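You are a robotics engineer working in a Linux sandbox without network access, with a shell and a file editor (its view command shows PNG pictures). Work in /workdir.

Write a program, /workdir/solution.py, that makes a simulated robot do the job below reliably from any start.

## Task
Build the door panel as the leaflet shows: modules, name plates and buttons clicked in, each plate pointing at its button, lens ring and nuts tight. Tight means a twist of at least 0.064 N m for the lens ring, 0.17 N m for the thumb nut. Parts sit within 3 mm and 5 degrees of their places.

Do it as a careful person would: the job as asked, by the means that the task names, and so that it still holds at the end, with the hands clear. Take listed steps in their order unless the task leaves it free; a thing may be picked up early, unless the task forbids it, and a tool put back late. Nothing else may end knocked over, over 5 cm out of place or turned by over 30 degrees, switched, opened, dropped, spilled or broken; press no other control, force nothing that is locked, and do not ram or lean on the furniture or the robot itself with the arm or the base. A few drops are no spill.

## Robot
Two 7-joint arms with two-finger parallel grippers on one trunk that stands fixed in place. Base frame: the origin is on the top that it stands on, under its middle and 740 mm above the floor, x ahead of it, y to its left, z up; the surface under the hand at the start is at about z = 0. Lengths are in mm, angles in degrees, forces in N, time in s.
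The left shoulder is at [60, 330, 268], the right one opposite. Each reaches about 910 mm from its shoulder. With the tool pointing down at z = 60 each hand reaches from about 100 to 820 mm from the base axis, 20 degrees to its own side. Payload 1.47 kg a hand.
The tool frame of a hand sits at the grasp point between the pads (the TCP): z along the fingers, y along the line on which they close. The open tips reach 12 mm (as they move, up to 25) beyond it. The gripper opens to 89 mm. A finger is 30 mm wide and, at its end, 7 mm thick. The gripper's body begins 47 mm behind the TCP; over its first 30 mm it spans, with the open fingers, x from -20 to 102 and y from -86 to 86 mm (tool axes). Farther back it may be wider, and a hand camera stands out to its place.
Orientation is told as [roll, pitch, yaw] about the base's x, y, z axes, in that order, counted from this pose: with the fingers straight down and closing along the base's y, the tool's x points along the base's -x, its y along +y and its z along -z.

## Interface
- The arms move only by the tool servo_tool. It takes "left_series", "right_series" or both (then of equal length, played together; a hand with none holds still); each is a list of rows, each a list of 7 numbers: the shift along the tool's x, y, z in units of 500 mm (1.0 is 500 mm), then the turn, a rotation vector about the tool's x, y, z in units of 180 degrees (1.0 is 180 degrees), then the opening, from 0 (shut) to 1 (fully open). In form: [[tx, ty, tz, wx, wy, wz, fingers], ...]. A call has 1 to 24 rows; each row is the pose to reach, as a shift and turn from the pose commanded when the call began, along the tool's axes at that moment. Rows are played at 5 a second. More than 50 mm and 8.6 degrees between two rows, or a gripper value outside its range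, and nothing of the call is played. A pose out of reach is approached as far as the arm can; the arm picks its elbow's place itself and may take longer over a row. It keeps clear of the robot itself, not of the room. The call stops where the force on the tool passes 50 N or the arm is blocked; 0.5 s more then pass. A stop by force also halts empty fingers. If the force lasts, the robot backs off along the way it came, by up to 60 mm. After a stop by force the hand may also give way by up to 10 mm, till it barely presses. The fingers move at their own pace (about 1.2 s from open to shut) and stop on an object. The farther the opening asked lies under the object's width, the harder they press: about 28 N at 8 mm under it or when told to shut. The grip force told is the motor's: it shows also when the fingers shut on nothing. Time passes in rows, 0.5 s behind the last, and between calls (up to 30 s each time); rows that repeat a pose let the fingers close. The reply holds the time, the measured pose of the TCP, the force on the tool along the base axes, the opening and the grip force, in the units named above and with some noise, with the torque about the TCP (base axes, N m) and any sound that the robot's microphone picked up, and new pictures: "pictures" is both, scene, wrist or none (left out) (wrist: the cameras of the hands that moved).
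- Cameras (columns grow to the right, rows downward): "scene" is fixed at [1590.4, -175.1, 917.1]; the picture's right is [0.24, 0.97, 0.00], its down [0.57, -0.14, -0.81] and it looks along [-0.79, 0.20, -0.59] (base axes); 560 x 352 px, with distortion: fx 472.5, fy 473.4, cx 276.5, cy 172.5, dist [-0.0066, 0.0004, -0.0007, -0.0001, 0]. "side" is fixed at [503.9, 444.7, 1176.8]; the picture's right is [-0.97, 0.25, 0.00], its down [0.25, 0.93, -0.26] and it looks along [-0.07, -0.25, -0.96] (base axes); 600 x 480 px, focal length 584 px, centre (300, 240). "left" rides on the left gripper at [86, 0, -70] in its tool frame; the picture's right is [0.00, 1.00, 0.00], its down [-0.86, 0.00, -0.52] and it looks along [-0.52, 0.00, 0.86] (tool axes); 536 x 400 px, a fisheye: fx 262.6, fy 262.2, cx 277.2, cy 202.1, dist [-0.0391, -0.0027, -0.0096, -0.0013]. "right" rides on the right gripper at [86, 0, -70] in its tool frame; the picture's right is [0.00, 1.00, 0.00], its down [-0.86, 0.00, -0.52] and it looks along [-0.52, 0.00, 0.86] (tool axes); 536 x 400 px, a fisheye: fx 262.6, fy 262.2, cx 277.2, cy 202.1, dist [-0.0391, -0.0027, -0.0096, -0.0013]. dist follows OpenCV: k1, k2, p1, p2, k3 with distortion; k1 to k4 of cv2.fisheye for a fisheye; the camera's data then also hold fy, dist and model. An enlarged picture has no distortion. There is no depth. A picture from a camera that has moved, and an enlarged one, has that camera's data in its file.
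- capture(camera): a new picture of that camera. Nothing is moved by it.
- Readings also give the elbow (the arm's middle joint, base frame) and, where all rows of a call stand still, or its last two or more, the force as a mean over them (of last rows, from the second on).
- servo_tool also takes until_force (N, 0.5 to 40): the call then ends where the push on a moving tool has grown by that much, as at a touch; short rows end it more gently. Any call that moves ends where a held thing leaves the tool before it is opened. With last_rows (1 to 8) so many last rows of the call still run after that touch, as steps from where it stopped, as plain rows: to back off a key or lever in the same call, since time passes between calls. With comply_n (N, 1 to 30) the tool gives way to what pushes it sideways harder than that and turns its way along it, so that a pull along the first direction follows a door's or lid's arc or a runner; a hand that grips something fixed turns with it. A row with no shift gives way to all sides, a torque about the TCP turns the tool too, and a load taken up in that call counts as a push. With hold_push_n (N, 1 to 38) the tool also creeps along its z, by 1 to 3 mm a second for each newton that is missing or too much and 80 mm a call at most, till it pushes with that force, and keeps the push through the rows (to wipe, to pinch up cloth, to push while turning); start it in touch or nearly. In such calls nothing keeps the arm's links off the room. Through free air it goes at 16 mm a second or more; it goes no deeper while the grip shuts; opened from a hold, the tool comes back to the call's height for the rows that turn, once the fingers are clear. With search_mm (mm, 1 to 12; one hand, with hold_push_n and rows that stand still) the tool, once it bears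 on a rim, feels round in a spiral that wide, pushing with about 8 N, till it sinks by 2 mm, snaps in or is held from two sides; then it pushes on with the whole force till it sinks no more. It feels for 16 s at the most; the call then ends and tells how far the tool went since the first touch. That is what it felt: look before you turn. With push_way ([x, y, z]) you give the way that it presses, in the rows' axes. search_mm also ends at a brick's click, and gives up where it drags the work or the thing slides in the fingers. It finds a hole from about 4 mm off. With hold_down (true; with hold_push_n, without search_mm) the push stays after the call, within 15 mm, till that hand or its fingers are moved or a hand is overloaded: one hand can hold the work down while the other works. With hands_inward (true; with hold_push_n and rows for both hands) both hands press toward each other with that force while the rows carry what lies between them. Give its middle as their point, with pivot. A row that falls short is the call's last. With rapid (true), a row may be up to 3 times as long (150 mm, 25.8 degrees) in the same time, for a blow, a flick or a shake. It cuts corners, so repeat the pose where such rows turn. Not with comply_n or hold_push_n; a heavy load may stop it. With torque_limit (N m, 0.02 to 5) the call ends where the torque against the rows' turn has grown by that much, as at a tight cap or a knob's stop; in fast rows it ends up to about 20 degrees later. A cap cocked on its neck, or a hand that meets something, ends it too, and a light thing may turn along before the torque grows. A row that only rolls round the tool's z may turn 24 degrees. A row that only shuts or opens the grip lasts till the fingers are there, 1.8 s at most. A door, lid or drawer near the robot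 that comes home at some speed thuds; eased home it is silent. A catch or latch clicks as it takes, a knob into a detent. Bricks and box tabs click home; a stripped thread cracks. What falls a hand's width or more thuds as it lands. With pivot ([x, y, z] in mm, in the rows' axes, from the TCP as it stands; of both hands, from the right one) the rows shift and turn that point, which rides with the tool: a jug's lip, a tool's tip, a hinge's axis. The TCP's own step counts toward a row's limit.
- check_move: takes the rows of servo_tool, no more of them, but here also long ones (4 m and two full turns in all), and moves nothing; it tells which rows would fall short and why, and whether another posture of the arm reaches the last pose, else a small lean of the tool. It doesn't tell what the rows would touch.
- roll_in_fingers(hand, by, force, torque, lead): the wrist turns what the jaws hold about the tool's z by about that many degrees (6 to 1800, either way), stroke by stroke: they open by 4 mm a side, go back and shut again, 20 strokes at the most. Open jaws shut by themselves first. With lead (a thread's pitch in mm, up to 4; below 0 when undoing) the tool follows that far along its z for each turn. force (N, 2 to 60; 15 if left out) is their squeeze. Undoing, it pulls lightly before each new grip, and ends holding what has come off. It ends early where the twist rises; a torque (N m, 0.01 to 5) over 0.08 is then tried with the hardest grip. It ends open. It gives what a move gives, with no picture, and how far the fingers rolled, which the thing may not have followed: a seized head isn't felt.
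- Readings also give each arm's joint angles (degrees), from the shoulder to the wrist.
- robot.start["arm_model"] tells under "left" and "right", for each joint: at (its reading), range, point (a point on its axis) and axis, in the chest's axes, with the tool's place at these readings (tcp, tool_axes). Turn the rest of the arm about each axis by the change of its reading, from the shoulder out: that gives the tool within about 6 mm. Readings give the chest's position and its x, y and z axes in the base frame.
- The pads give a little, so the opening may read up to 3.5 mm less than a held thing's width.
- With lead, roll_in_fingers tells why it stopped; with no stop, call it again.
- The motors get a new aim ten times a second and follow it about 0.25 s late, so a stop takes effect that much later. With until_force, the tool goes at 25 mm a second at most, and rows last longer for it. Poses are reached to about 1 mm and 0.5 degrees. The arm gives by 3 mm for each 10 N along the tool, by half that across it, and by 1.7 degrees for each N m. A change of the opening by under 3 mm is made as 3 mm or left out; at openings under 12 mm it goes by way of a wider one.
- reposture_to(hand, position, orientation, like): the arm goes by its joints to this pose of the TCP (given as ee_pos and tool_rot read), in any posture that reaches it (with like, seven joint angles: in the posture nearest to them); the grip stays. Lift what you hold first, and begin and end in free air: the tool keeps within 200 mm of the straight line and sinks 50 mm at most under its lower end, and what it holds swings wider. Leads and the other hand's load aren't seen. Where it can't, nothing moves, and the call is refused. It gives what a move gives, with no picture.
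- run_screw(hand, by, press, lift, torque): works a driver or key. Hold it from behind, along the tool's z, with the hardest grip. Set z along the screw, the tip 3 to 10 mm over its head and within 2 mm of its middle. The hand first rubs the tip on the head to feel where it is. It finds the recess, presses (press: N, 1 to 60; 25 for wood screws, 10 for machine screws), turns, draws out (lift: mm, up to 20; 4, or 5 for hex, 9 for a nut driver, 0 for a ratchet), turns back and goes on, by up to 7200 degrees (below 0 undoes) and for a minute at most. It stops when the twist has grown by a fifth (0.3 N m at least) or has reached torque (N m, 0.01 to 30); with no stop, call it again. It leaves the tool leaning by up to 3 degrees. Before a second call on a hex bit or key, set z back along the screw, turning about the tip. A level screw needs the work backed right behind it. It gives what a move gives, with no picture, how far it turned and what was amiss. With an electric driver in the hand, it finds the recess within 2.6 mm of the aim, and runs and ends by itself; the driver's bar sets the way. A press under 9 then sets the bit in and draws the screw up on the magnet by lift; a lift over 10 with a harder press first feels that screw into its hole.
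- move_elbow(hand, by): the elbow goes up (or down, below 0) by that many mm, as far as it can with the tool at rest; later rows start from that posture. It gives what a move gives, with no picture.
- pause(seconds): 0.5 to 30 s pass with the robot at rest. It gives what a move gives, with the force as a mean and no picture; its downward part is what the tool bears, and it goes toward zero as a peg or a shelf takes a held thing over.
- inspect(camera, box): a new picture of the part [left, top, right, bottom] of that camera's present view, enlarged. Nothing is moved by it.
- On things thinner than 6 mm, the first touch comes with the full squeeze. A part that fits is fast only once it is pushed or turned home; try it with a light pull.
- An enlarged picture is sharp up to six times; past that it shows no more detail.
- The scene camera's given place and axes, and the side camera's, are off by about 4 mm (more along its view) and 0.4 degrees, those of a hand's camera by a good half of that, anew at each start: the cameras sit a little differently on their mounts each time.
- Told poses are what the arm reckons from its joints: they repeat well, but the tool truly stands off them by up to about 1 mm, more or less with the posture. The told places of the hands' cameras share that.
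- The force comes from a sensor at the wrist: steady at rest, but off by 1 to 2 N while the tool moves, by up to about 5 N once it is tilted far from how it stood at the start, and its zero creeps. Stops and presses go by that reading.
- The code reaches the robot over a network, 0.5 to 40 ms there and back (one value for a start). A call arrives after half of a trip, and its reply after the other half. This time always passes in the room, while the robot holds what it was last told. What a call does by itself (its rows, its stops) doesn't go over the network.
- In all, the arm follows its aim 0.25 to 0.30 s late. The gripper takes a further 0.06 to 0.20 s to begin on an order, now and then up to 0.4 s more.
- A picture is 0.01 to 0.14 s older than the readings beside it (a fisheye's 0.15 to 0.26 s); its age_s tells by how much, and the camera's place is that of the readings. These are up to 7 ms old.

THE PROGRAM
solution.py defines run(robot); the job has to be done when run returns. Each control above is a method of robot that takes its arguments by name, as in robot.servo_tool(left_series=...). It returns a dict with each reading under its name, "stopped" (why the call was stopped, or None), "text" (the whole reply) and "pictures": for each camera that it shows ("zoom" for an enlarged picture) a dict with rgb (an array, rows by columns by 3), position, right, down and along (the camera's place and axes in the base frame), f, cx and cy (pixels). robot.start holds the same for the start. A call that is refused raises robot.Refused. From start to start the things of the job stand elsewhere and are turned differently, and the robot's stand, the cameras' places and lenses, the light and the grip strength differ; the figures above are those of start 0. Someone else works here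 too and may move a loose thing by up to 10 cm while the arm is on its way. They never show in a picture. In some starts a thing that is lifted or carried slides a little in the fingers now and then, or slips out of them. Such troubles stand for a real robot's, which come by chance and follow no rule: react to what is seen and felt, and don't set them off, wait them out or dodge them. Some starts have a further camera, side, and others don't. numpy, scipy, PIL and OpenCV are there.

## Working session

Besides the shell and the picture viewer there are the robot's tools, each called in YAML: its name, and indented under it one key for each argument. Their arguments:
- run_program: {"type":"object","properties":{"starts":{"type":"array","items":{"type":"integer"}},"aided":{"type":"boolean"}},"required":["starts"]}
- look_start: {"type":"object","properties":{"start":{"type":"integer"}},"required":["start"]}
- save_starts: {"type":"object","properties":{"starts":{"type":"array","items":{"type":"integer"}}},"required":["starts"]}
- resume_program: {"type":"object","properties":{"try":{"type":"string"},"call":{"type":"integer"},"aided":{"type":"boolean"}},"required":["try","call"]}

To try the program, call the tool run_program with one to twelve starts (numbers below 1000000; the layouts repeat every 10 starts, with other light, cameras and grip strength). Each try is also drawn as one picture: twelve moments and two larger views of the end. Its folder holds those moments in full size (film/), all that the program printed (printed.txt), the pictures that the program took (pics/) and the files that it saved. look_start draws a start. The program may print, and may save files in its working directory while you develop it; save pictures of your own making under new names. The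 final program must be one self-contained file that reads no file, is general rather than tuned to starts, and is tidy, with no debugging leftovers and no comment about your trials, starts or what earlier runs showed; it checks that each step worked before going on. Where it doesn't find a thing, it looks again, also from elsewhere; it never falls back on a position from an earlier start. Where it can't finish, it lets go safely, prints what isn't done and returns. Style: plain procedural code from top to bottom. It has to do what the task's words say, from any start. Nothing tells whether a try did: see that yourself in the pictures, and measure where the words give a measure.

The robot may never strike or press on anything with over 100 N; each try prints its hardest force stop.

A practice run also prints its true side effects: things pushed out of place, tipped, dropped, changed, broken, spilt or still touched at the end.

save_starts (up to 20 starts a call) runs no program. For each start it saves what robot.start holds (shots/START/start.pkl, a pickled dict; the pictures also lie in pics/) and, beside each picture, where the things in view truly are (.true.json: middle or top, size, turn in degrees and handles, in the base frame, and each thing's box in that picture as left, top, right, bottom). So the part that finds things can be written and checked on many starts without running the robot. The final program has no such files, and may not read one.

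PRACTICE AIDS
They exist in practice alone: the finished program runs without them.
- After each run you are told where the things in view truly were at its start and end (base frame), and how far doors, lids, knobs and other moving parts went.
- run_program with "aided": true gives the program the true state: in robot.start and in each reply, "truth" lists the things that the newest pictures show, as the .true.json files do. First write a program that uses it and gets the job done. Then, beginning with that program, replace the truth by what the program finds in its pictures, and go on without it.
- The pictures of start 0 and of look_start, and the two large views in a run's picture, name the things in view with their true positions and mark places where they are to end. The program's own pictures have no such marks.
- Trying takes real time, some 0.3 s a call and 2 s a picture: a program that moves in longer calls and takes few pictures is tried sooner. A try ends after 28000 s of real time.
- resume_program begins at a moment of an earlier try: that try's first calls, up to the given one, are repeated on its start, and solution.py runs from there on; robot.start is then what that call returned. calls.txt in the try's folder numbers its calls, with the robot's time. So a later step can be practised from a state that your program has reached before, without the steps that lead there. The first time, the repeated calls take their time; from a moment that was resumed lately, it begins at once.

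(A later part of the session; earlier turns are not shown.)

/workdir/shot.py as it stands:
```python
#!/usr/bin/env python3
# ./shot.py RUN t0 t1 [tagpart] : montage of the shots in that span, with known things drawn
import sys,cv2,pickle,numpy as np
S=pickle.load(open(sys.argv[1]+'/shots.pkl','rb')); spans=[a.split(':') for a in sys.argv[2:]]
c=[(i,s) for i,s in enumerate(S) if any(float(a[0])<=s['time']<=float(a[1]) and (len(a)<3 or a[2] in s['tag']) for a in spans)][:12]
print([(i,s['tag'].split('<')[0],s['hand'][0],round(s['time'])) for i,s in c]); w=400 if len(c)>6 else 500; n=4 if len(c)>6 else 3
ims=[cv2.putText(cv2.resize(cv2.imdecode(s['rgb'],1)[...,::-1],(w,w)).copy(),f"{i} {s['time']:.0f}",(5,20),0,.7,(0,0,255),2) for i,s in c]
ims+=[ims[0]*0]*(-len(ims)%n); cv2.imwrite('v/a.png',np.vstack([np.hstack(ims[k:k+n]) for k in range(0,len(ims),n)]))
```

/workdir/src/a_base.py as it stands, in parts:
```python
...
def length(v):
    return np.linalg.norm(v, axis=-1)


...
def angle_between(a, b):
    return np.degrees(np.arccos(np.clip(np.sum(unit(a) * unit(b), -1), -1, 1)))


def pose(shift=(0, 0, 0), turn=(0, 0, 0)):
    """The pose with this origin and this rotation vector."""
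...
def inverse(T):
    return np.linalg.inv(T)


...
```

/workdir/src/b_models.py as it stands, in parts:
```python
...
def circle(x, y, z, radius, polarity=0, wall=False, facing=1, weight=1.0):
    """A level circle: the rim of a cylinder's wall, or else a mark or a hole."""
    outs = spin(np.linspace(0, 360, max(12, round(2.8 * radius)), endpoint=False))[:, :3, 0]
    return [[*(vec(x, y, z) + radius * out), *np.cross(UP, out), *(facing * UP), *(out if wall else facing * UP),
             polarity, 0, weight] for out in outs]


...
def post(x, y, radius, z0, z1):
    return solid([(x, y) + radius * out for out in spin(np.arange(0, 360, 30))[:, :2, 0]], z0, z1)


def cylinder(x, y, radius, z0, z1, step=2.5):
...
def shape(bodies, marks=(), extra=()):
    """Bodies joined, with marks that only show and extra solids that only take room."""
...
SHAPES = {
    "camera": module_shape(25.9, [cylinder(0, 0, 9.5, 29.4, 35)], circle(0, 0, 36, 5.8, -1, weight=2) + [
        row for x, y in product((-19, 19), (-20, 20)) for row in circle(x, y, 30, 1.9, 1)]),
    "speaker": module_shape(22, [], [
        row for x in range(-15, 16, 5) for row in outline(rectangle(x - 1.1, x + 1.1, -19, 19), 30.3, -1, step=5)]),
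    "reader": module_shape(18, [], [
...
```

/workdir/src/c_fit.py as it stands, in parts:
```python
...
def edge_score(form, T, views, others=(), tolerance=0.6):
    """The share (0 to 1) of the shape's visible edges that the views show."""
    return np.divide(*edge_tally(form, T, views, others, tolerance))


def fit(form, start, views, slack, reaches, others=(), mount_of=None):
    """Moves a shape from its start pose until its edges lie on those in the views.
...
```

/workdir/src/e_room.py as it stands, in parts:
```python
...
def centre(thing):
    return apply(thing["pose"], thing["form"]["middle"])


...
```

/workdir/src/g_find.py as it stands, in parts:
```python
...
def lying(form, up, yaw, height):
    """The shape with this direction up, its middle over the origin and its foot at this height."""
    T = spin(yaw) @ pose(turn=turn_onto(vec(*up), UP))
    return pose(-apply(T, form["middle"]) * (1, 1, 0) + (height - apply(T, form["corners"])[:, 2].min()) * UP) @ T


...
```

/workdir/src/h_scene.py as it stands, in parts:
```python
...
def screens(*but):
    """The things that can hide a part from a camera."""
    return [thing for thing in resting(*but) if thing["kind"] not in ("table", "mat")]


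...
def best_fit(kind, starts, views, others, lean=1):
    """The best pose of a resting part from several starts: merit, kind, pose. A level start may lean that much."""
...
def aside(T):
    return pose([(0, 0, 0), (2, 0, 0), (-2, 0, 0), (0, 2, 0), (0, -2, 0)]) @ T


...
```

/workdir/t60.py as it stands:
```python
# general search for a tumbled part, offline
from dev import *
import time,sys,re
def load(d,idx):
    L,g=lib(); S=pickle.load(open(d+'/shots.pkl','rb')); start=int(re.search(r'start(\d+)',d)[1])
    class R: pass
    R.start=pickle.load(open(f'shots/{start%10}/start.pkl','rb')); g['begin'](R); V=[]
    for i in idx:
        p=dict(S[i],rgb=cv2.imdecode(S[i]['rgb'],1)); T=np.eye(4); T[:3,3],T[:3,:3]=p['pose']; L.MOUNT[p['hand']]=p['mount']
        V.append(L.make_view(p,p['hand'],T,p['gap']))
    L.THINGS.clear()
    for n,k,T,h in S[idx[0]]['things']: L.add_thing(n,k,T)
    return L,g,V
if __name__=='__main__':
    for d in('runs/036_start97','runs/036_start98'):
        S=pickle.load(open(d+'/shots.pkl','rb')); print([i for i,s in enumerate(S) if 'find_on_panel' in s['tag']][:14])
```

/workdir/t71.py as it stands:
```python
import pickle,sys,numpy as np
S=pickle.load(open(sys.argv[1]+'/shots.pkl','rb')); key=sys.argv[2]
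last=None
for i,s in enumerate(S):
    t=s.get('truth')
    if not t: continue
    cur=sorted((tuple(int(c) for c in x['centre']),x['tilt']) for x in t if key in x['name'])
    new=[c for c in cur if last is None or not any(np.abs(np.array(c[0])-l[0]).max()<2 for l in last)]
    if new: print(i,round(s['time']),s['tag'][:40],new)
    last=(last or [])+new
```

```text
                                                                                                                                                                                                                                                                                                                                                                                                                                                                                                                                                                                                                                                                                                                                                                                                                                                                                                                                                                                                                                                                                                                                                                                                                                                                                                                                                                                                                                                                                                                                                                                                                                                                                                                                                                                                                                                                                                                                                                                                                                                                                                             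                                                                                                                                                                                                                                                                                                                                                                                                                                                         
end 1335.8 real 2782 done 16

start 138: the program ran to its end; ended at 1652 s after 905 calls; force stops 0; side effects: none; picture: runs/040_start138/film.png
truly, at the start (base frame, mm): side rail middle [733.0, -108.0, 23.0], turned 134.0 degrees; end block middle [398.0, 270.0, 18.0], turned 36.0 degrees; side rail middle [804.0, -55.0, 7.0], turned -45.0 degrees; end block middle [25.0, 134.0, 10.0], turned 43.0 degrees; camera module middle [588.0, -265.0, 26.0], turned -108.0 degrees; speaker module middle [654.0, -258.0, 23.0], turned 137.0 degrees; reader module middle [661.0, -109.0, 23.0], turned 135.0 degrees; lens ring middle [711.0, -164.0, 14.0], turned 44.0 degrees; white name plate middle [106.0, 48.0, 8.0], turned -45.0 degrees; call button middle [280.0, 199.0, 16.0], turned 14.0 degrees; yellow name plate middle [237.0, 131.0, 16.0], turned 135.0 degrees; call button middle [240.0, 219.0, 16.0], turned 135.0 degrees; green name plate middle [194.0, 173.0, 16.0], turned 135.0 degrees; call button middle [167.0, 280.0, 16.0], turned -35.0 degrees; thumb nut middle [212.0, 332.0, 16.0], turned -137.0 degrees; thumb nut middle [245.0, 421.0, 8.0], turned -88.0 degrees
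truly, at the end (base frame, mm): side rail middle [400.0, -25.0, 53.0], turned 135.0 degrees; end block middle [327.0, 98.0, 48.0], turned 134.0 degrees; side rail middle [450.0, 24.0, 53.0], turned -45.0 degrees; end block middle [524.0, -99.0, 48.0], turned -45.0 degrees; camera module middle [496.0, -72.0, 38.0], turned -46.0 degrees; speaker module middle [459.0, -35.0, 35.0], turned 135.0 degrees; reader module middle [428.0, -4.0, 35.0], turned 135.0 degrees; lens ring middle [496.0, -72.0, 56.0], turned -104.0 degrees; white name plate middle [405.0, 34.0, 46.0], turned 135.0 degrees; call button middle [361.0, 38.0, 46.0], turned -110.0 degrees; yellow name plate middle [381.0, 58.0, 46.0], turned 135.0 degrees; call button middle [337.0, 62.0, 46.0], turned 106.0 degrees; green name plate middle [357.0, 82.0, 46.0], turned 136.0 degrees; call button middle [385.0, 14.0, 46.0], turned 69.0 degrees; thumb nut middle [323.0, 101.0, 66.0], turned 97.0 degrees; thumb nut middle [526.0, -102.0, 66.0], turned 138.0 degrees
                                                                                                                                                                                                                                                                                                                                                                                                                                                                                                                                                                                                                                                                                                                                                                                                                                                                                                                                                                                                                                                                                                                                                                                                                                                                                                                                                                                                            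                                                                                                                                                                                                                                                                                                                                                                                                                                                                                                                                                                                                                                                                                                                                                                                                                                                                                                                                                                                                                                                                                                                                                          
end 1651.7 real 3069 done 16

start 139: the program ran to its end; ended at 2012 s after 1057 calls; force stops 1, the hardest at 50 N; side effects: none; picture: runs/040_start139/film.png
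truly, at the start (base frame, mm): side rail middle [494.0, 0.0, 23.0], turned 135.0 degrees; end block middle [403.0, 152.0, 18.0], turned -57.0 degrees; side rail middle [634.0, 16.0, 20.0], turned -60.0 degrees; end block middle [375.0, 252.0, 17.0], turned 167.0 degrees; camera module middle [601.0, -271.0, 26.0], turned -95.0 degrees; speaker module middle [685.0, -437.0, 15.0], turned -50.0 degrees; reader module middle [749.0, -152.0, 23.0], turned -77.0 degrees; lens ring middle [716.0, -257.0, 14.0], turned 22.0 degrees; white name plate middle [101.0, 193.0, 12.0], turned 77.0 degrees; call button middle [285.0, 127.0, 16.0], turned -154.0 degrees; yellow name plate middle [237.0, 60.0, 16.0], turned 135.0 degrees; call button middle [220.0, 161.0, 16.0], turned -171.0 degrees; green name plate middle [103.0, -15.0, 8.0], turned -16.0 degrees; call button middle [193.0, 221.0, 16.0], turned -114.0 degrees; thumb nut middle [223.0, 258.0, 16.0], turned 135.0 degrees; thumb nut middle [207.0, 390.0, 8.0], turned 118.0 degrees
truly, at the end (base frame, mm): side rail middle [399.0, -96.0, 53.0], turned 135.0 degrees; end block middle [327.0, 28.0, 48.0], turned 135.0 degrees; side rail middle [449.0, -47.0, 53.0], turned -45.0 degrees; end block middle [522.0, -170.0, 48.0], turned -45.0 degrees; camera module middle [496.0, -143.0, 38.0], turned -46.0 degrees; speaker module middle [459.0, -106.0, 35.0], turned -45.0 degrees; reader module middle [428.0, -75.0, 35.0], turned 135.0 degrees; lens ring middle [496.0, -143.0, 56.0], turned 21.0 degrees; white name plate middle [405.0, -37.0, 46.0], turned 135.0 degrees; call button middle [337.0, -8.0, 46.0], turned -166.0 degrees; yellow name plate middle [381.0, -13.0, 46.0], turned 135.0 degrees; call button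 middle [361.0, -32.0, 46.0], turned 129.0 degrees; green name plate middle [357.0, 11.0, 46.0], turned 135.0 degrees; call button middle [385.0, -56.0, 46.0], turned -102.0 degrees; thumb nut middle [322.0, 31.0, 66.0], turned 20.0 degrees; thumb nut middle [526.0, -173.0, 66.0], turned 113.0 degrees
                                                                                                                                                                                                                                                                                                                                                                                                                                                                                                                                                                                                                                                                                                                                                                                                                                                                                                                                                                                                                                                                                                                                                                                                                                                                                                                                                                                                                                                                                                                                                                                                                                                                                                                                                                                                                                                                                                                                                                                                                                                                                                                                                                                 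                                                                                                                                                                                                                                                                                                                                                                                     
end 2011.5 real 3451 done 16
```

```bash
cd /workdir && for s in 130 131 132 133 134 135 136 137 138 139; do echo == $s; grep -v "refused\|^ *$" runs/040_start$s/printed.txt | grep -E "^[a-z ]+: |!!|tumbled|seated 0\.[0-2]|confirm 0\.[0-2]|in hand 0\.[01]|REFUSED" | sed -E 's/ +/ /g' | cut -c1-210 | head -24; done
```

```text
== 130
reader: the reader slipped out of the fingers
yellow plate: the fingers did not close on the yellow plate
nut: the fingers met something on the way to the nut
== 131
block: the fingers did not close on the block
== 132
green plate: the fingers did not close on the green plate
== 133
reader: the fingers did not close on the reader
 reposture REFUSED right [ 152. -11. -122.] [29. 6. 0.] True 127.0
== 134
 reposture REFUSED right [ 135. -27. -107.] [23. 9. 0.] True 126.0
block: the block slipped out of the fingers
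 964 seated 0.28 d[-0.1 0.1 -0.7] r[ 0.4 -0.2 -0.2] 
nut: the nut slipped out of the fingers
 1068 confirm 0.28 d[-2.2 1.3 -0. ] r[ 0. -0. 0.] 
nut: the nut does not go in
!! STOP 1278.4 roll_in_fingers {'hand': 'left', 'by': 1800, 'force': 15, 'torque': 0.27, 'lead': 1.0} fingers rolled: 160.0 | strokes: 2 | stopped: the grip shut on nothing [0.1, -0.6, 0.6] [0.7, -0.2, 0.1]
nut: the nut does not get tight
 1284 seated 0.06 d[0. 0. 9.9] r[-0. -0. -0.] 
 1485 tumbled 0.22 d[ 781.7 -168.1 19.7] r[-69.6 -95.7 118.2] 
== 135
== 136
camera: the fingers did not close on the camera
 reposture REFUSED right [ 144. -18. -118.] [23. 9. 0.] True 128.0
== 137
== 138
 605 in hand 0.16 d[1.2 0.5 2.3] r[ 1.1 -1.2 -0.3] 
== 139
!! STOP 335.7 servo_tool {} heard: snap | stops so far: 1, the hardest at 50 N | stopped in row 2 (right hand): the force on the tool passed its limit at 50 N (the readings are from after the stop); the command
 reposture REFUSED right [ 141. -18. -110.] [29. 6. 0.] True 118.0
 reposture REFUSED right [ 34. 44. -27.] [ 164. -50. -135.] False 124.0
 reposture REFUSED right [ 145. -17. -119.] [23. 8. 0.] True 127.0
rail: the rail slipped out of the fingers
rail: no hand can take the rail
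rail: no hand can take the rail
nut: the nut slipped out of the fingers
```

```bash
cd /workdir && awk '/nut: the nut slipped/{f=1} f' runs/040_start134/printed.txt | grep -v "refused\|^ *$" | sed -E 's/ +/ /g' | cut -c1-170 | head -44; python3 t71.py runs/040_start134 nut
```

```text
nut: the nut slipped out of the fingers
 1050 nut 0.35 d[306.1 178.9 8. ] r[ -0. 0. 134.8] 
nut t=1050 real=2237 left c0.7 w23 tip[-0. 0. 4.6] A[ -32 289 38 0 0 -108] B[-49 398 92 0 0 4]
 1068 confirm 0.28 d[-2.2 1.3 -0. ] r[ 0. -0. 0.] 
 1074 grip -1.00 d[-0.6 0.6 -0.3] r[-0.2 0.1 -0.1] 
 1080 in hand 0.34 d[ 0. -0. 1.3] r[-0. -0. 0.] 
 1080 panel 0.42 d[-0.1 0.1 -0. ] r[-0. 0. 0.] 
 1086 touch 0.00 d[-1.1 -0.2 8.5] r[-0.2 0. -0.1] row 6 : TOUCH F[0.2, -0.3, 0.3]
 1103 search 0.00 d[0.9 1.5 8.3] r[0.2 0.4 0.3] since the first touch: [-2.8, 0.7, -0.2] F[-1.4, -2.6, 9.1]
 1105 in hand 0.33 d[-0.4 -0. -0.2] r[-0. 0.9 -0. ] 
 1105 panel 0.42 d[-0.3 0.1 -0.1] r[-0. 0. 0.] 
 1111 touch 0.00 d[-0.1 -0.7 8.6] r[0. 0.2 0.1] row 6 : TOUCH F[0.2, -0.3, 0.7]
 1128 search 0.00 d[ 2.6 -2. 8.4] r[ 0.1 0.1 -0.4] since the first touch: [-1.1, 3.4, -0.1] F[-3.6, 0.6, 11.3]
 1130 in hand 0.34 d[-0.3 -0. -0.2] r[-0. 0.7 -0. ] 
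 1130 panel 0.43 d[-0.1 -0. -0.1] r[-0. 0. 0.] 
 1136 touch 0.00 d[-0.7 -0.7 8.6] r[0.3 0.2 0. ] row 6 : TOUCH F[0.1, -0.2, 1.0]
 1154 search 0.00 d[-1.2 -3.6 8.3] r[ 0.2 -0.1 -1. ] since the first touch: [2.6, 1.8, -0.2] F[-2.3, 1.4, 8.1]
nut: the nut does not go in
 1160 in hand 0.35 d[-0.3 -0. -0. ] r[-0. 0.3 -0. ] 
nut t=1171 real=2479 left c0.8 w23 tip[-0. 0. 4.6] A[-35 509 38 0 0 -1] B[-49 398 92 0 0 4]
 1176 confirm 0.32 d[-2. -2.5 -0. ] r[ 0. 0. -0.] 
 1181 grip 0.20 d[-0.3 0.3 -1.2] r[ 0. -0.2 0.4] 
 1185 in hand 0.38 d[ 0.2 -0. 1.7] r[-0. -0.4 -0. ] 
 1185 panel 0.43 d[-0.4 0. -0.1] r[-0. 0. 0.] 
 1191 touch 0.00 d[-0.4 0.2 8.5] r[ 0.1 0.2 -0.1] row 6 : TOUCH F[0.4, -0.5, 0.2]
 1208 search 0.00 d[-0.1 -2.4 8.3] r[0.4 0.3 0.1] since the first touch: [1.7, 2.8, -0.1] F[-3.2, 1.3, 9.7]
 1210 in hand 0.37 d[-0. -0. -0.] r[-0. -0. -0.] 
 1210 panel 0.42 d[-0.3 0.3 -0.1] r[-0. 0. 0.] 
 1216 touch 0.00 d[-0.6 0.6 8.4] r[ 0.2 -0.2 -0.2] row 6 : TOUCH F[0.4, -0.5, 0.4]
 1233 search 0.00 d[ 1.2 -1.4 8.2] r[ 0.5 0.3 -0.5] since the first touch: [-0.4, 3.3, -0.2] F[-3.1, -2.2, 7.8]
 1235 in hand 0.36 d[-0.1 -0. -0. ] r[-0. 0. -0.] 
 1235 panel 0.42 d[-0.2 0. -0.2] r[-0. 0. 0.] 
 1241 touch 0.00 d[-0.6 0.2 8.1] r[ 0.1 0. -0. ] row 7 : TOUCH F[-0.1, -0.5, 0.5]
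 1258 search 0.00 d[0.5 2.6 7.9] r[ 0.1 0.5 -0.5] since the first touch: [-2.9, -0.7, -0.1] F[-0.1, -2.7, 8.5]
!! STOP 1278.4 roll_in_fingers {'hand': 'left', 'by': 1800, 'force': 15, 'torque': 0.27, 'lead': 1.0} fingers rolled: 160.0 | strokes: 2 | stopped: the grip shut on nothi
 1278 roll 0.00 d[ 2. -1.1 6.8] r[-0.6 -0.7 20.5] fingers rolled: 160.0 | strokes: 2 | stopped: the grip shut on nothing F[0.1, -0.6, 0.6]
nut: the nut does not get tight
 1284 panel 0.46 d[0.1 0.4 0.4] r[ 0. -0. 0.] 
 1284 seated 0.06 d[0. 0. 9.9] r[-0. -0. -0.] 
 1485 tumbled 0.22 d[ 781.7 -168.1 19.7] r[-69.6 -95.7 118.2] 
nut t=1485 real=3019 right c1.1 w23 tip[0.5 0. 7.8] A[ 79 652 32 13 -8 -121] B[ 65 510 40 -14 5 70]
 1519 confirm 0.50 d[ 0.2 -0.2 0. ] r[0. 0. 0.] 
 1527 grip -0.20 d[-0.4 0.3 0.2] r[0.2 0.4 0.3] 
 1535 in hand 0.38 d[ 0.1 -0. -0. ] r[-0. -0.1 0. ] 
0 14 overview<<genexpr><overviews [((182, 314, 8), 0), ((210, 264, 16), 0)]
117 1001 overview<<genexpr><overviews [((305, 180, 16), 180)]
126 1080 measure<set_in<bring [((322, 33, 97), 180)]
128 1105 measure<set_in<bring [((320, 33, 99), 179)]
132 1160 measure<put_down<free_hand [((479, 41, 78), 179)]
133 1176 confirm<take<fetch [((479, 41, 16), 180)]
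138 1235 measure<set_in<bring [((321, 33, 101), 180)]
140 1282 study<left_in_seat<install [((312, 35, 71), 141)]
179 1535 measure<put_down<fetch [((281, 127, 76), 1)]
180 1557 confirm<take<fetch [((282, 128, 16), 0)]
181 1569 measure<set_in<bring [((322, 32, 99), 0)]
183 1759 seat_view<check_seat<screw [((288, 53, 16), 0), ((323, 31, 66), 0)]
214 1935 measure<put_down<fetch [((449, 68, 76), 1)]
215 1960 confirm<take<fetch [((448, 68, 16), 0)]
216 1972 measure<set_in<bring [((526, -172, 98), 0)]
218 2155 seat_view<check_seat<screw [((526, -173, 66), 0)]
```

```bash
cd /workdir && awk '/ 3[0-3][0-9][ .]/' runs/040_start139/printed.txt | grep -v "refused\|^ *$" | sed -E 's/ +/ /g' | cut -c1-170 | tail -20 | head -18;  awk '/rail: the rail slipped/{f=1} f' runs/040_start139/printed.txt | grep -v "refused\|^ *$" | sed -E 's/ +/ /g' | cut -c1-150 | head -44; python3 t71.py runs/040_start139 rail
```

```text
 301 grip 0.00 d[ 0.1 -0.1 -0.1] r[-0.1 -0. -0.1] 
 306 in hand 0.58 d[ 0.4 -0. 0.1] r[-0. -0. 0.] 
 306 panel 0.46 d[ 0.2 -0. 0.1] r[-0. 0. 0.] 
 311 touch 0.00 d[-0.4 0.1 14.6] r[-0.2 0.1 0.3] row 9 : TOUCH F[-0.6, -0.7, -0.9]
 321 search 0.00 d[-0.3 0.2 5.5] r[0. 0.2 1.1] since the first touch: [-0.1, 0.2, -6.0] | row 2 : it sank and bears again, or is held from two sides F[-0.8, -0.8, 0.6]
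 326 panel 0.56 d[-0.1 0.3 0.2] r[0. 0. 0.] 
 326 seated 0.64 d[ 0. -0.1 4.7] r[-0.2 0.2 0.9] 
 328 press 0.00 d[ 0.1 0.7 -5.7] r[ 0.4 -0.1 -0.1] F[1.3, 1.0, 2.6]
 329 press 0.00 d[ 0. 0.9 -5.5] r[ 0.5 0. -0.1] F[1.0, 0.6, 6.5]
 330 press 0.00 d[ 0.1 0.7 -5.4] r[ 0.5 0. -0.1] F[-1.5, -0.4, 12.6]
 331 press 0.00 d[ 0.1 1. -4.9] r[ 0.8 0. -0. ] F[-0.6, -0.5, 16.0]
 333 press 0.00 d[-0.1 0.6 -4. ] r[1.1 0. 0.1] F[1.1, 0.5, 16.6]
 334 press 0.00 d[-0.1 0.5 -3.8] r[1.1 0.1 0.1] F[0.3, -0.4, 22.3]
 335 press 0.00 d[-0. 0.8 -3.5] r[1.4 0.1 0.1] F[0.5, -0.8, 26.5]
!! STOP 335.7 servo_tool {} heard: snap | stops so far: 1, the hardest at 50 N | stopped in row 2 (right hand): the force on the tool passed its limit at 50 N (the readin
green plate t=637 real=1513 right c5.9 w30 tip[-5.3 0. 10.9] A[ 82 317 35 15 -2 -98] B[ 49 453 74 -15 1 86]
block t=1471 real=2561 left c1.3 w32 tip[ 0. 0. 14.] A[-13 323 46 -8 5 -90] B[-47 685 81 0 0 92]
 1691 roll 0.00 d[-0.8 -0.1 -8. ] r[ 1. -0.6 41.3] fingers rolled: 313.0 | strokes: 4 | stopped: TIGHT F[-0.6, 0.3, -0.6]
rail: the rail slipped out of the fingers
 862 rail 0.39 d[505.9 10.6 19.3] r[ 53.3 128.1 74.9] 
rail t=862 real=1843 left c0.5 w3 tip[ 0. 5.5 17.5] A[-28 659 48 -6 2 -32] B[-43 541 80 0 0 -2]
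 878 confirm 0.61 d[0. 0.4 0.2] r[-0. -0. 0.1] 
 883 grip -0.30 d[-0.4 -0.1 -0.3] r[ 0. -0.2 -0.3] 
 887 in hand 0.54 d[ 0. -0. 0.] r[-0. 0.4 -0.1] 
 887 panel 0.52 d[ 1.3 -0.2 0.5] r[-0. 0. 0.] 
 894 touch 0.00 d[ 0.5 -0.2 0.5] r[-0. 0.1 -0.1] row 11 : TOUCH F[-0.4, 0.5, -0.9]
 898 panel 0.54 d[ 1.5 -0.1 0.7] r[-0. 0. -0.] 
 898 seated 0.63 d[ 0.2 -0.1 0. ] r[ 0.1 -0.3 -0.1] 
 912 touch 0.00 d[-0.3 0.9 1.1] r[0.2 0.1 0.4] row 9 : TOUCH F[0.3, 0.9, -0.3]
 916 touch 0.00 d[-0.8 0.4 16.9] r[0.2 0.3 0.1] F[2.8, 3.6, 3.5]
 reposture off right [15. 1. 16.] [ 56. 1. -25.] [15. 1. 16.] False
 986 rail 0.48 d[506.8 11.4 19.3] r[ 53.5 128. 74.8] 
 1010 touch 0.00 d[0.1 0.1 1.1] r[-0.4 -0.1 0.2] row 9 : TOUCH F[0.3, 0.7, -0.2]
 1014 touch 0.00 d[-2. -0. 16.7] r[-0.3 -0.3 -0. ] F[2.5, 1.8, 1.8]
 1050 rail 0.46 d[507.9 12.2 19.3] r[ 53.3 128.1 74.9] 
 1069 touch 0.00 d[-0.3 0.6 0.9] r[ 0.2 -0.2 0.1] row 10 : TOUCH F[0.8, 0.1, -0.3]
 1072 touch 0.00 d[-1.3 0.4 16.6] r[-0.1 0.1 0. ] F[2.7, 2.0, 2.6]
 1104 rail 0.45 d[508.9 13.8 19.3] r[ 53.4 128. 74.8] 
 1123 touch 0.00 d[-0. 0.1 1.2] r[ 0.2 -0.1 -0.1] row 9 : TOUCH F[0.7, 0.6, -0.4]
 1127 touch 0.00 d[-1.6 -0.7 16.9] r[ 0.2 -0. -0.1] F[1.8, 2.1, 1.6]
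 1164 rail 0.46 d[509.7 15.1 19.3] r[ 53.5 128. 74.8] 
rail: no hand can take the rail
 1184 touch 0.00 d[-0.8 0.6 0.8] r[-0. -0.2 0.1] row 10 : TOUCH F[0.1, 1.0, 0.2]
 1188 touch 0.00 d[-0.6 -0. 16.8] r[-0.1 0.3 -0.2] F[3.4, 3.8, 4.4]
 1221 rail 0.46 d[510.8 15.8 19.3] r[ 53.4 128. 74.8] 
 1241 touch 0.00 d[0. 0.7 1. ] r[ 0. -0.5 -0.5] row 9 : TOUCH F[0.2, 0.6, -0.3]
 1245 touch 0.00 d[-1.5 0.4 16.6] r[-0.3 -0.2 -0.5] F[2.4, 2.5, 3.0]
 1282 rail 0.49 d[511.9 17.1 19.3] r[ 53.5 128. 74.8] 
 1300 touch 0.00 d[0.3 0.3 1. ] r[ 0.2 -0.2 0. ] row 9 : TOUCH F[0.3, 0.7, -0.3]
 1304 touch 0.00 d[-0.1 -0.2 17.2] r[ 0.3 0.1 -0.3] F[2.7, 5.5, 5.0]
 1336 rail 0.46 d[512.8 18.2 19.3] r[ 53.6 127.9 74.7] 
 1355 touch 0.00 d[-0.4 0.8 0.8] r[ 0.2 0.1 -0.1] row 10 : TOUCH F[0.1, 1.0, -0.3]
 1359 touch 0.00 d[-1.9 0.6 16.6] r[-0.2 0.1 -0.3] F[2.7, 2.6, 2.4]
 1392 rail 0.42 d[505. 11.5 8. ] r[ 0. 0. 134.3] 
rail: no hand can take the rail
rail t=1392 real=2470 right c0.4 w3 tip[ 0. 5.5 17.5] A[ 37 555 50 0 0 -83] B[ 35 408 80 0 0 -79]
 1418 confirm 0.64 d[-0.7 0.5 -0. ] r[-0. 0. 0.1] 
 1423 grip -0.30 d[-0.2 -0. 0. ] r[-0.1 -0. 0. ] 
 1428 in hand 0.57 d[-0.6 0. 0. ] r[ 0. -0.1 -0. ] 
 1428 panel 0.57 d[-0.5 0.5 -0. ] r[0. 0. 0.1] 
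 1434 touch 0.00 d[-0.3 -0. 0.1] r[-0.1 0. -0.1] row 10 : TOUCH F[-0.8, -0.5, 1.7]
 1438 panel 0.54 d[-0.5 0.5 0.1] r[-0. -0. 0.] 
0 16 overview<<genexpr><overviews [((494, 0, 23), 0), ((634, 16, 20), 7)]
97 834 overview<<genexpr><overviews [((514, 19, 12), 118)]
103 887 measure<set_in<bring [((449, -45, 83), 1)]
105 898 seat_view<check_seat<bring [((449, -47, 53), 0)]
119 1020 overview<<genexpr><overviews [((516, 21, 12), 118)]
124 1078 overview<<genexpr><overviews [((517, 23, 12), 118)]
136 1194 overview<<genexpr><overviews [((519, 25, 12), 118)]
148 1310 overview<<genexpr><overviews [((521, 27, 12), 118)]
153 1365 overview<<genexpr><overviews [((505, 11, 23), 0)]
159 1428 measure<set_in<bring [((399, -95, 83), 0)]
161 1438 seat_view<check_seat<bring [((400, -96, 53), 0)]
```

```bash
cd /workdir && ./shot.py runs/040_start134 1030:1082 1175:1186 1555:1570
```

```text
[(122, 'study', 'r', 1038), (123, 'study', 'l', 1048), (124, 'study', 'l', 1050), (125, 'confirm', 'l', 1068), (126, 'measure', 'l', 1080), (127, 'seat_view', 'l', 1080), (133, 'confirm', 'l', 1176), (134, 'measure', 'l', 1185), (135, 'seat_view', 'l', 1185), (180, 'confirm', 'l', 1557), (181, 'measure', 'l', 1569), (182, 'seat_view', 'l', 1569)]
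```

View /workdir/v/a.png

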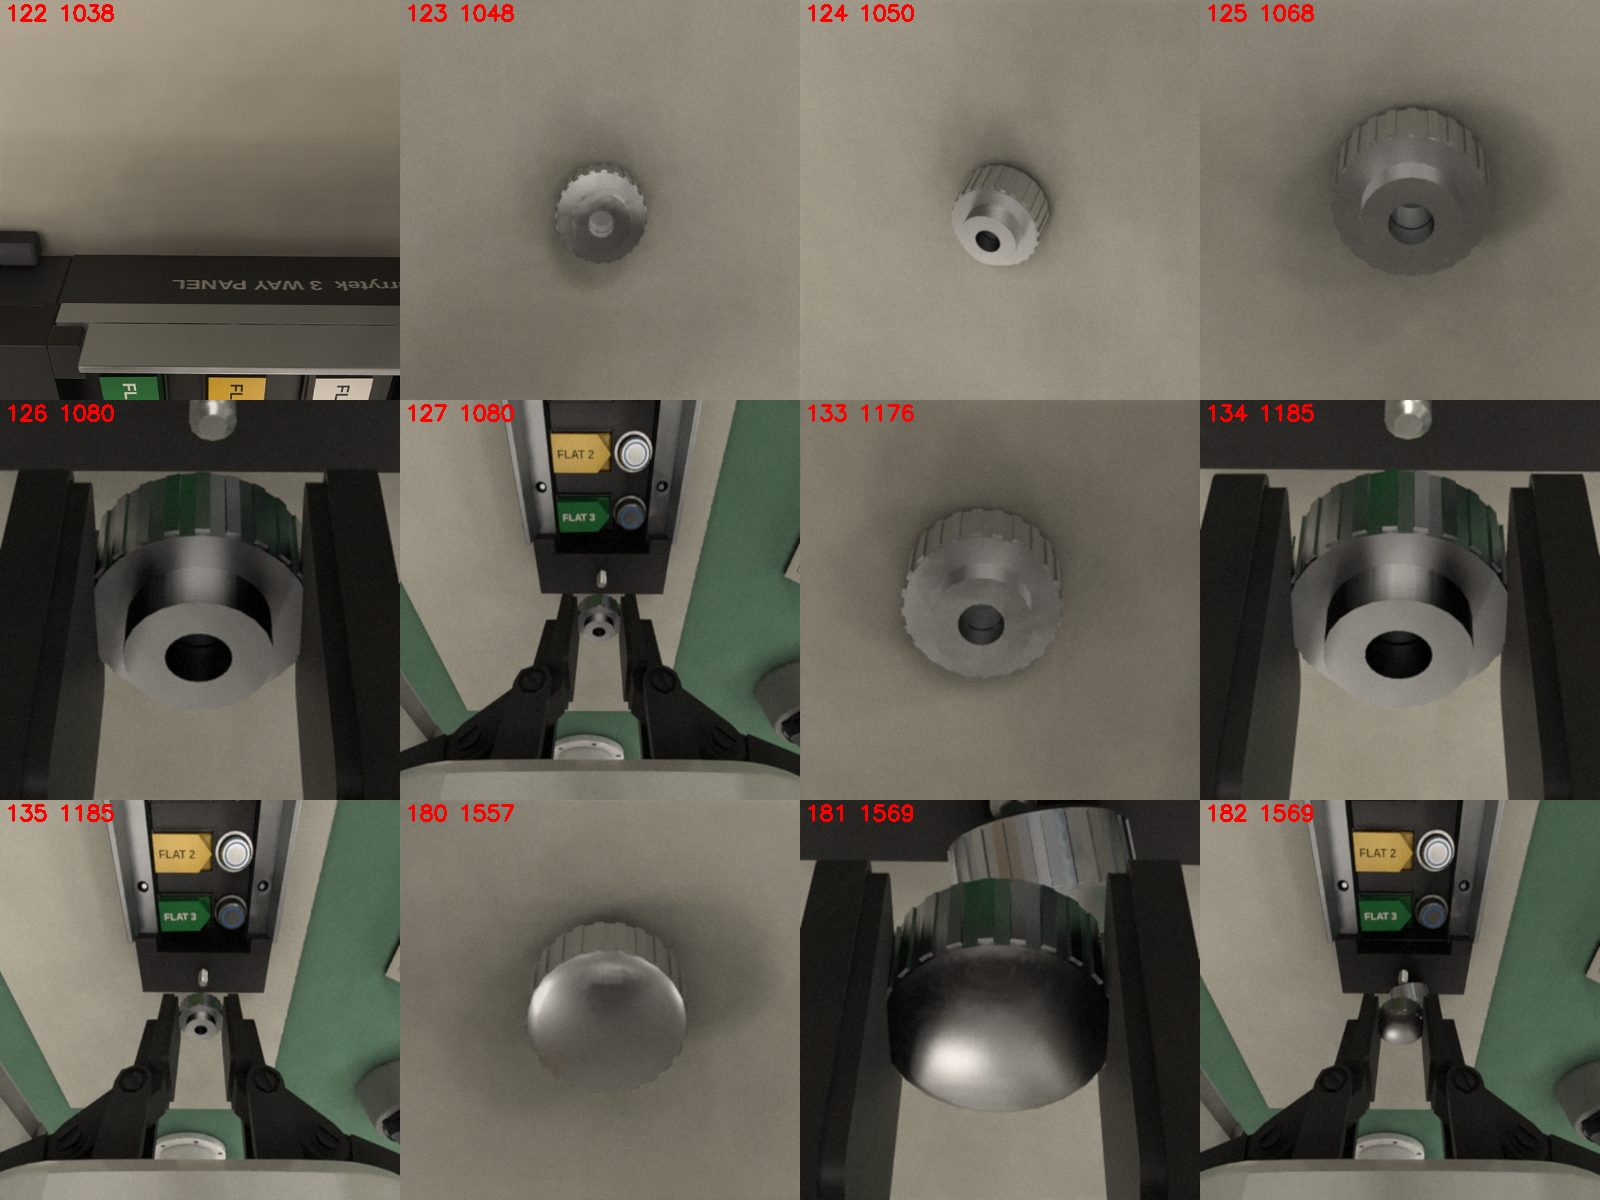

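```bash
cd /workdir && cat > t82.py <<'E'
# flip test in confirm views for nuts and buttons
from t60 import *
np.set_printoptions(suppress=True,linewidth=200)
def hole(L,pol,w):
    return L.shape([L.cylinder(0, 0, 11.5, 4.8, 14.9), L.cylinder(0, 0, 7.1, 0, 4.8)], L.circle(0, 0, 0, 3.2, pol, facing=-1,weight=w),[L.post(0, 0, 5, 14, 16)])
R={}
for d in sys.argv[1:]:
    S=pickle.load(open(d+'/shots.pkl','rb'))
    for i,s in enumerate(S):
        if not s['tag'].startswith('confirm') or not s['truth']: continue
        tp=s['pose'][0]; c=[(np.linalg.norm(T[:3,3]-tp),n,T) for n,k,T,h in s['things'] if k in('nut','button','plate','ring','block','rail','camera','speaker','reader')]
        _,n,T=min(c,key=lambda x:x[0])
        if n not in('nut','button'): continue
        L,g,V=load(d,[i]); th=[t for t in L.THINGS if np.allclose(t['pose'],T)][0]; x=min((x for x in s['truth'] if n in x['name']),key=lambda x:L.length(L.centre(th)-x['centre']),default=None)
        if not x or L.length(L.centre(th)-x['centre'])>6: continue
        others=L.screens(th); plumb=np.arange(3)==np.argmax(np.abs(T[2,:3])); slack=np.r_[np.where(plumb,.3,3),np.where(plumb,8,.5)]
        row=[]
        for form in [th['form']]+([hole(L,0,2)] if n=='nut' else []):
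            m=L.pose(form['middle']); row+=[round(max(L.edge_score(form,L.fit(form,A,V,slack,(2,1.5,1,.7,.5,.5),others),V,others) for A in L.aside(W)),2) for W in(T,T@m@L.pose(turn=(180,0,0))@L.inverse(m))]
        R.setdefault((n,round(L.angle_between(T[:3,2],L.UP)/45)*45,round(x['tilt']/45)*45),[]).append(tuple(map(float,row)))
for k,v in sorted(R.items()): print(k,len(v),'worst',sorted(v,key=lambda r:r[0]-r[1])[:7])
E
python3 t82.py runs/040_* runs/038_start12[1268] runs/037_start11[0247]; cat > t83.py <<'E'
from t60 import *
L,g,V=load('runs/040_start134',[123,124])
for pol,w in((1,1),(0,1),(0,2)):
  f=L.SHAPES['nut']=L.shape([L.cylinder(0, 0, 11.5, 4.8, 14.9), L.cylinder(0, 0, 7.1, 0, 4.8)], L.circle(0, 0, 0, 3.2, pol, facing=-1,weight=w),[L.post(0, 0, 5, 14, 16)])
  for up in(L.UP,-L.UP):
    m,_,T=L.best_fit('nut',L.aside(L.pose((305,180,0))@L.lying(f,up,0,8)),V,L.screens()); print(pol,w,up,round(m,2),[round(L.edge_score(f,T,[v]),2) for v in V],T[:3,3].round(1))
E
python3 t83.py
```

```text
('button', 0, 0) 61 worst [(0.0, 0.0), (0.57, 0.49), (0.53, 0.45), (0.56, 0.48), (0.58, 0.49), (0.58, 0.49), (0.55, 0.46)]
('button', 90, 90) 5 worst [(0.31, 0.53), (0.41, 0.41), (0.37, 0.37), (0.37, 0.37), (0.56, 0.52)]
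('button', 135, 0) 1 worst [(0.3, 0.34)]
('button', 180, 180) 34 worst [(0.35, 0.23), (0.34, 0.22), (0.39, 0.26), (0.38, 0.25), (0.4, 0.27), (0.47, 0.33), (0.53, 0.39)]
('nut', 0, 0) 50 worst [(0.44, 0.31, 0.44, 0.28), (0.37, 0.23, 0.37, 0.21), (0.39, 0.24, 0.39, 0.23), (0.44, 0.27, 0.44, 0.24), (0.41, 0.23, 0.41, 0.2), (0.45, 0.27, 0.45, 0.25), (0.53, 0.35, 0.53, 0.34)]
('nut', 0, 180) 3 worst [(0.32, 0.33, 0.32, 0.37), (0.29, 0.3, 0.29, 0.34), (0.28, 0.29, 0.28, 0.32)]
('nut', 45, 135) 1 worst [(0.49, 0.22, 0.49, 0.18)]
('nut', 90, 90) 4 worst [(0.33, 0.19, 0.33, 0.18), (0.49, 0.33, 0.49, 0.33), (0.49, 0.27, 0.49, 0.24), (0.38, 0.15, 0.38, 0.12)]
('nut', 180, 180) 22 worst [(0.51, 0.58, 0.53, 0.58), (0.52, 0.58, 0.55, 0.58), (0.5, 0.55, 0.53, 0.55), (0.52, 0.57, 0.54, 0.57), (0.55, 0.6, 0.57, 0.6), (0.44, 0.46, 0.47, 0.46), (0.36, 0.38, 0.38, 0.38)]
1 1 [0. 0. 1.] 0.37 [np.float64(0.26), np.float64(0.46)] [306.1 178.8   6.6]
1 1 [-0. -0. -1.] 0.36 [np.float64(0.24), np.float64(0.51)] [305.5 179.8  24.8]
0 1 [0. 0. 1.] 0.37 [np.float64(0.26), np.float64(0.46)] [306.1 178.8   6.6]
0 1 [-0. -0. -1.] 0.38 [np.float64(0.32), np.float64(0.49)] [305.2 180.2  24.2]
0 2 [0. 0. 1.] 0.37 [np.float64(0.26), np.float64(0.46)] [306.1 178.8   6.6]
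0 2 [-0. -0. -1.] 0.42 [np.float64(0.36), np.float64(0.53)] [305.2 180.2  24.3]
```

```bash
cd /workdir && ls && wc -l src/*.py && cat build.sh
```

```text
aside5.pkl
aside8.pkl
ba0.py
build.sh
buttons.pkl
cal7.npy
cand30.pkl
cand31.pkl
cand32.pkl
cand33.pkl
cand34.pkl
cand35.pkl
cand36.pkl
cand37.pkl
cand38.pkl
cand39.pkl
dev.py
ds.py
e1.py
e2.py
e3.py
e4.py
e5.py
e6.py
ed.py
goals5.pkl
goals8.pkl
kin.py
layouts.json
lg.py
lg2.sh
mk.sh
mk2.sh
mock.py
mont.py
mounts.pkl
mounts2.pkl
o1.txt
o2.py
o2.txt
old
ortho.py
pics
plates.pkl
res.py
runs
scene0.pkl
shot.py
shots
solution.py
src
start0
t1.py
t10.py
t11.py
t12.py
t13.py
t14.py
t15.py
t16.py
t17.py
t18.py
t19.py
t2.py
t20.py
t21.py
t22.py
t23.py
t24.py
t25.py
t26.py
t3.py
t30.py
t31.py
t32.py
t33.py
t34.py
t35.py
t36.py
t37.py
t38.py
t39.py
t4.py
t40.py
t41.py
t42.py
t43.py
t44.py
t45.py
t46.py
t47.py
t48.py
t49.py
t5.py
t50.py
t51.py
t52.py
t53.py
t54.py
t55.py
t56.py
t57.py
t58.py
t59.py
t6.py
t60.py
t61.py
t62.py
t63.py
t64.py
t65.py
t66.py
t67.py
t68.py
t69.py
t7.py
t70.py
t71.py
t72.py
t73.py
t74.py
t75.py
t76.py
t77.py
t78.py
t79.py
t8.py
t80.py
t81.py
t82.py
t83.py
t9.py
tri.py
truth.py
tune.py
v
x
xlib.py
    97 src/a_base.py
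   182 src/b_models.py
   165 src/c_fit.py
    84 src/d_arm.py
    88 src/e_room.py
   244 src/f_move.py
   123 src/g_find.py
    61 src/g_look.py
   337 src/h_scene.py
   210 src/i_plan.py
   189 src/j_hand.py
   140 src/jj_leaflet.py
   266 src/k_build.py
  2186 total
#!/bin/bash
# ./build.sh            -> final solution.py (development hooks stripped)
# ./build.sh x/foo.py   -> src + experiment files
if [ $# -eq 0 ]; then cat src/*.py | grep -v -E '^\s*(note|say|checkpoint)\(' > solution.py; else cat src/*.py "$@" > solution.py; fi
```

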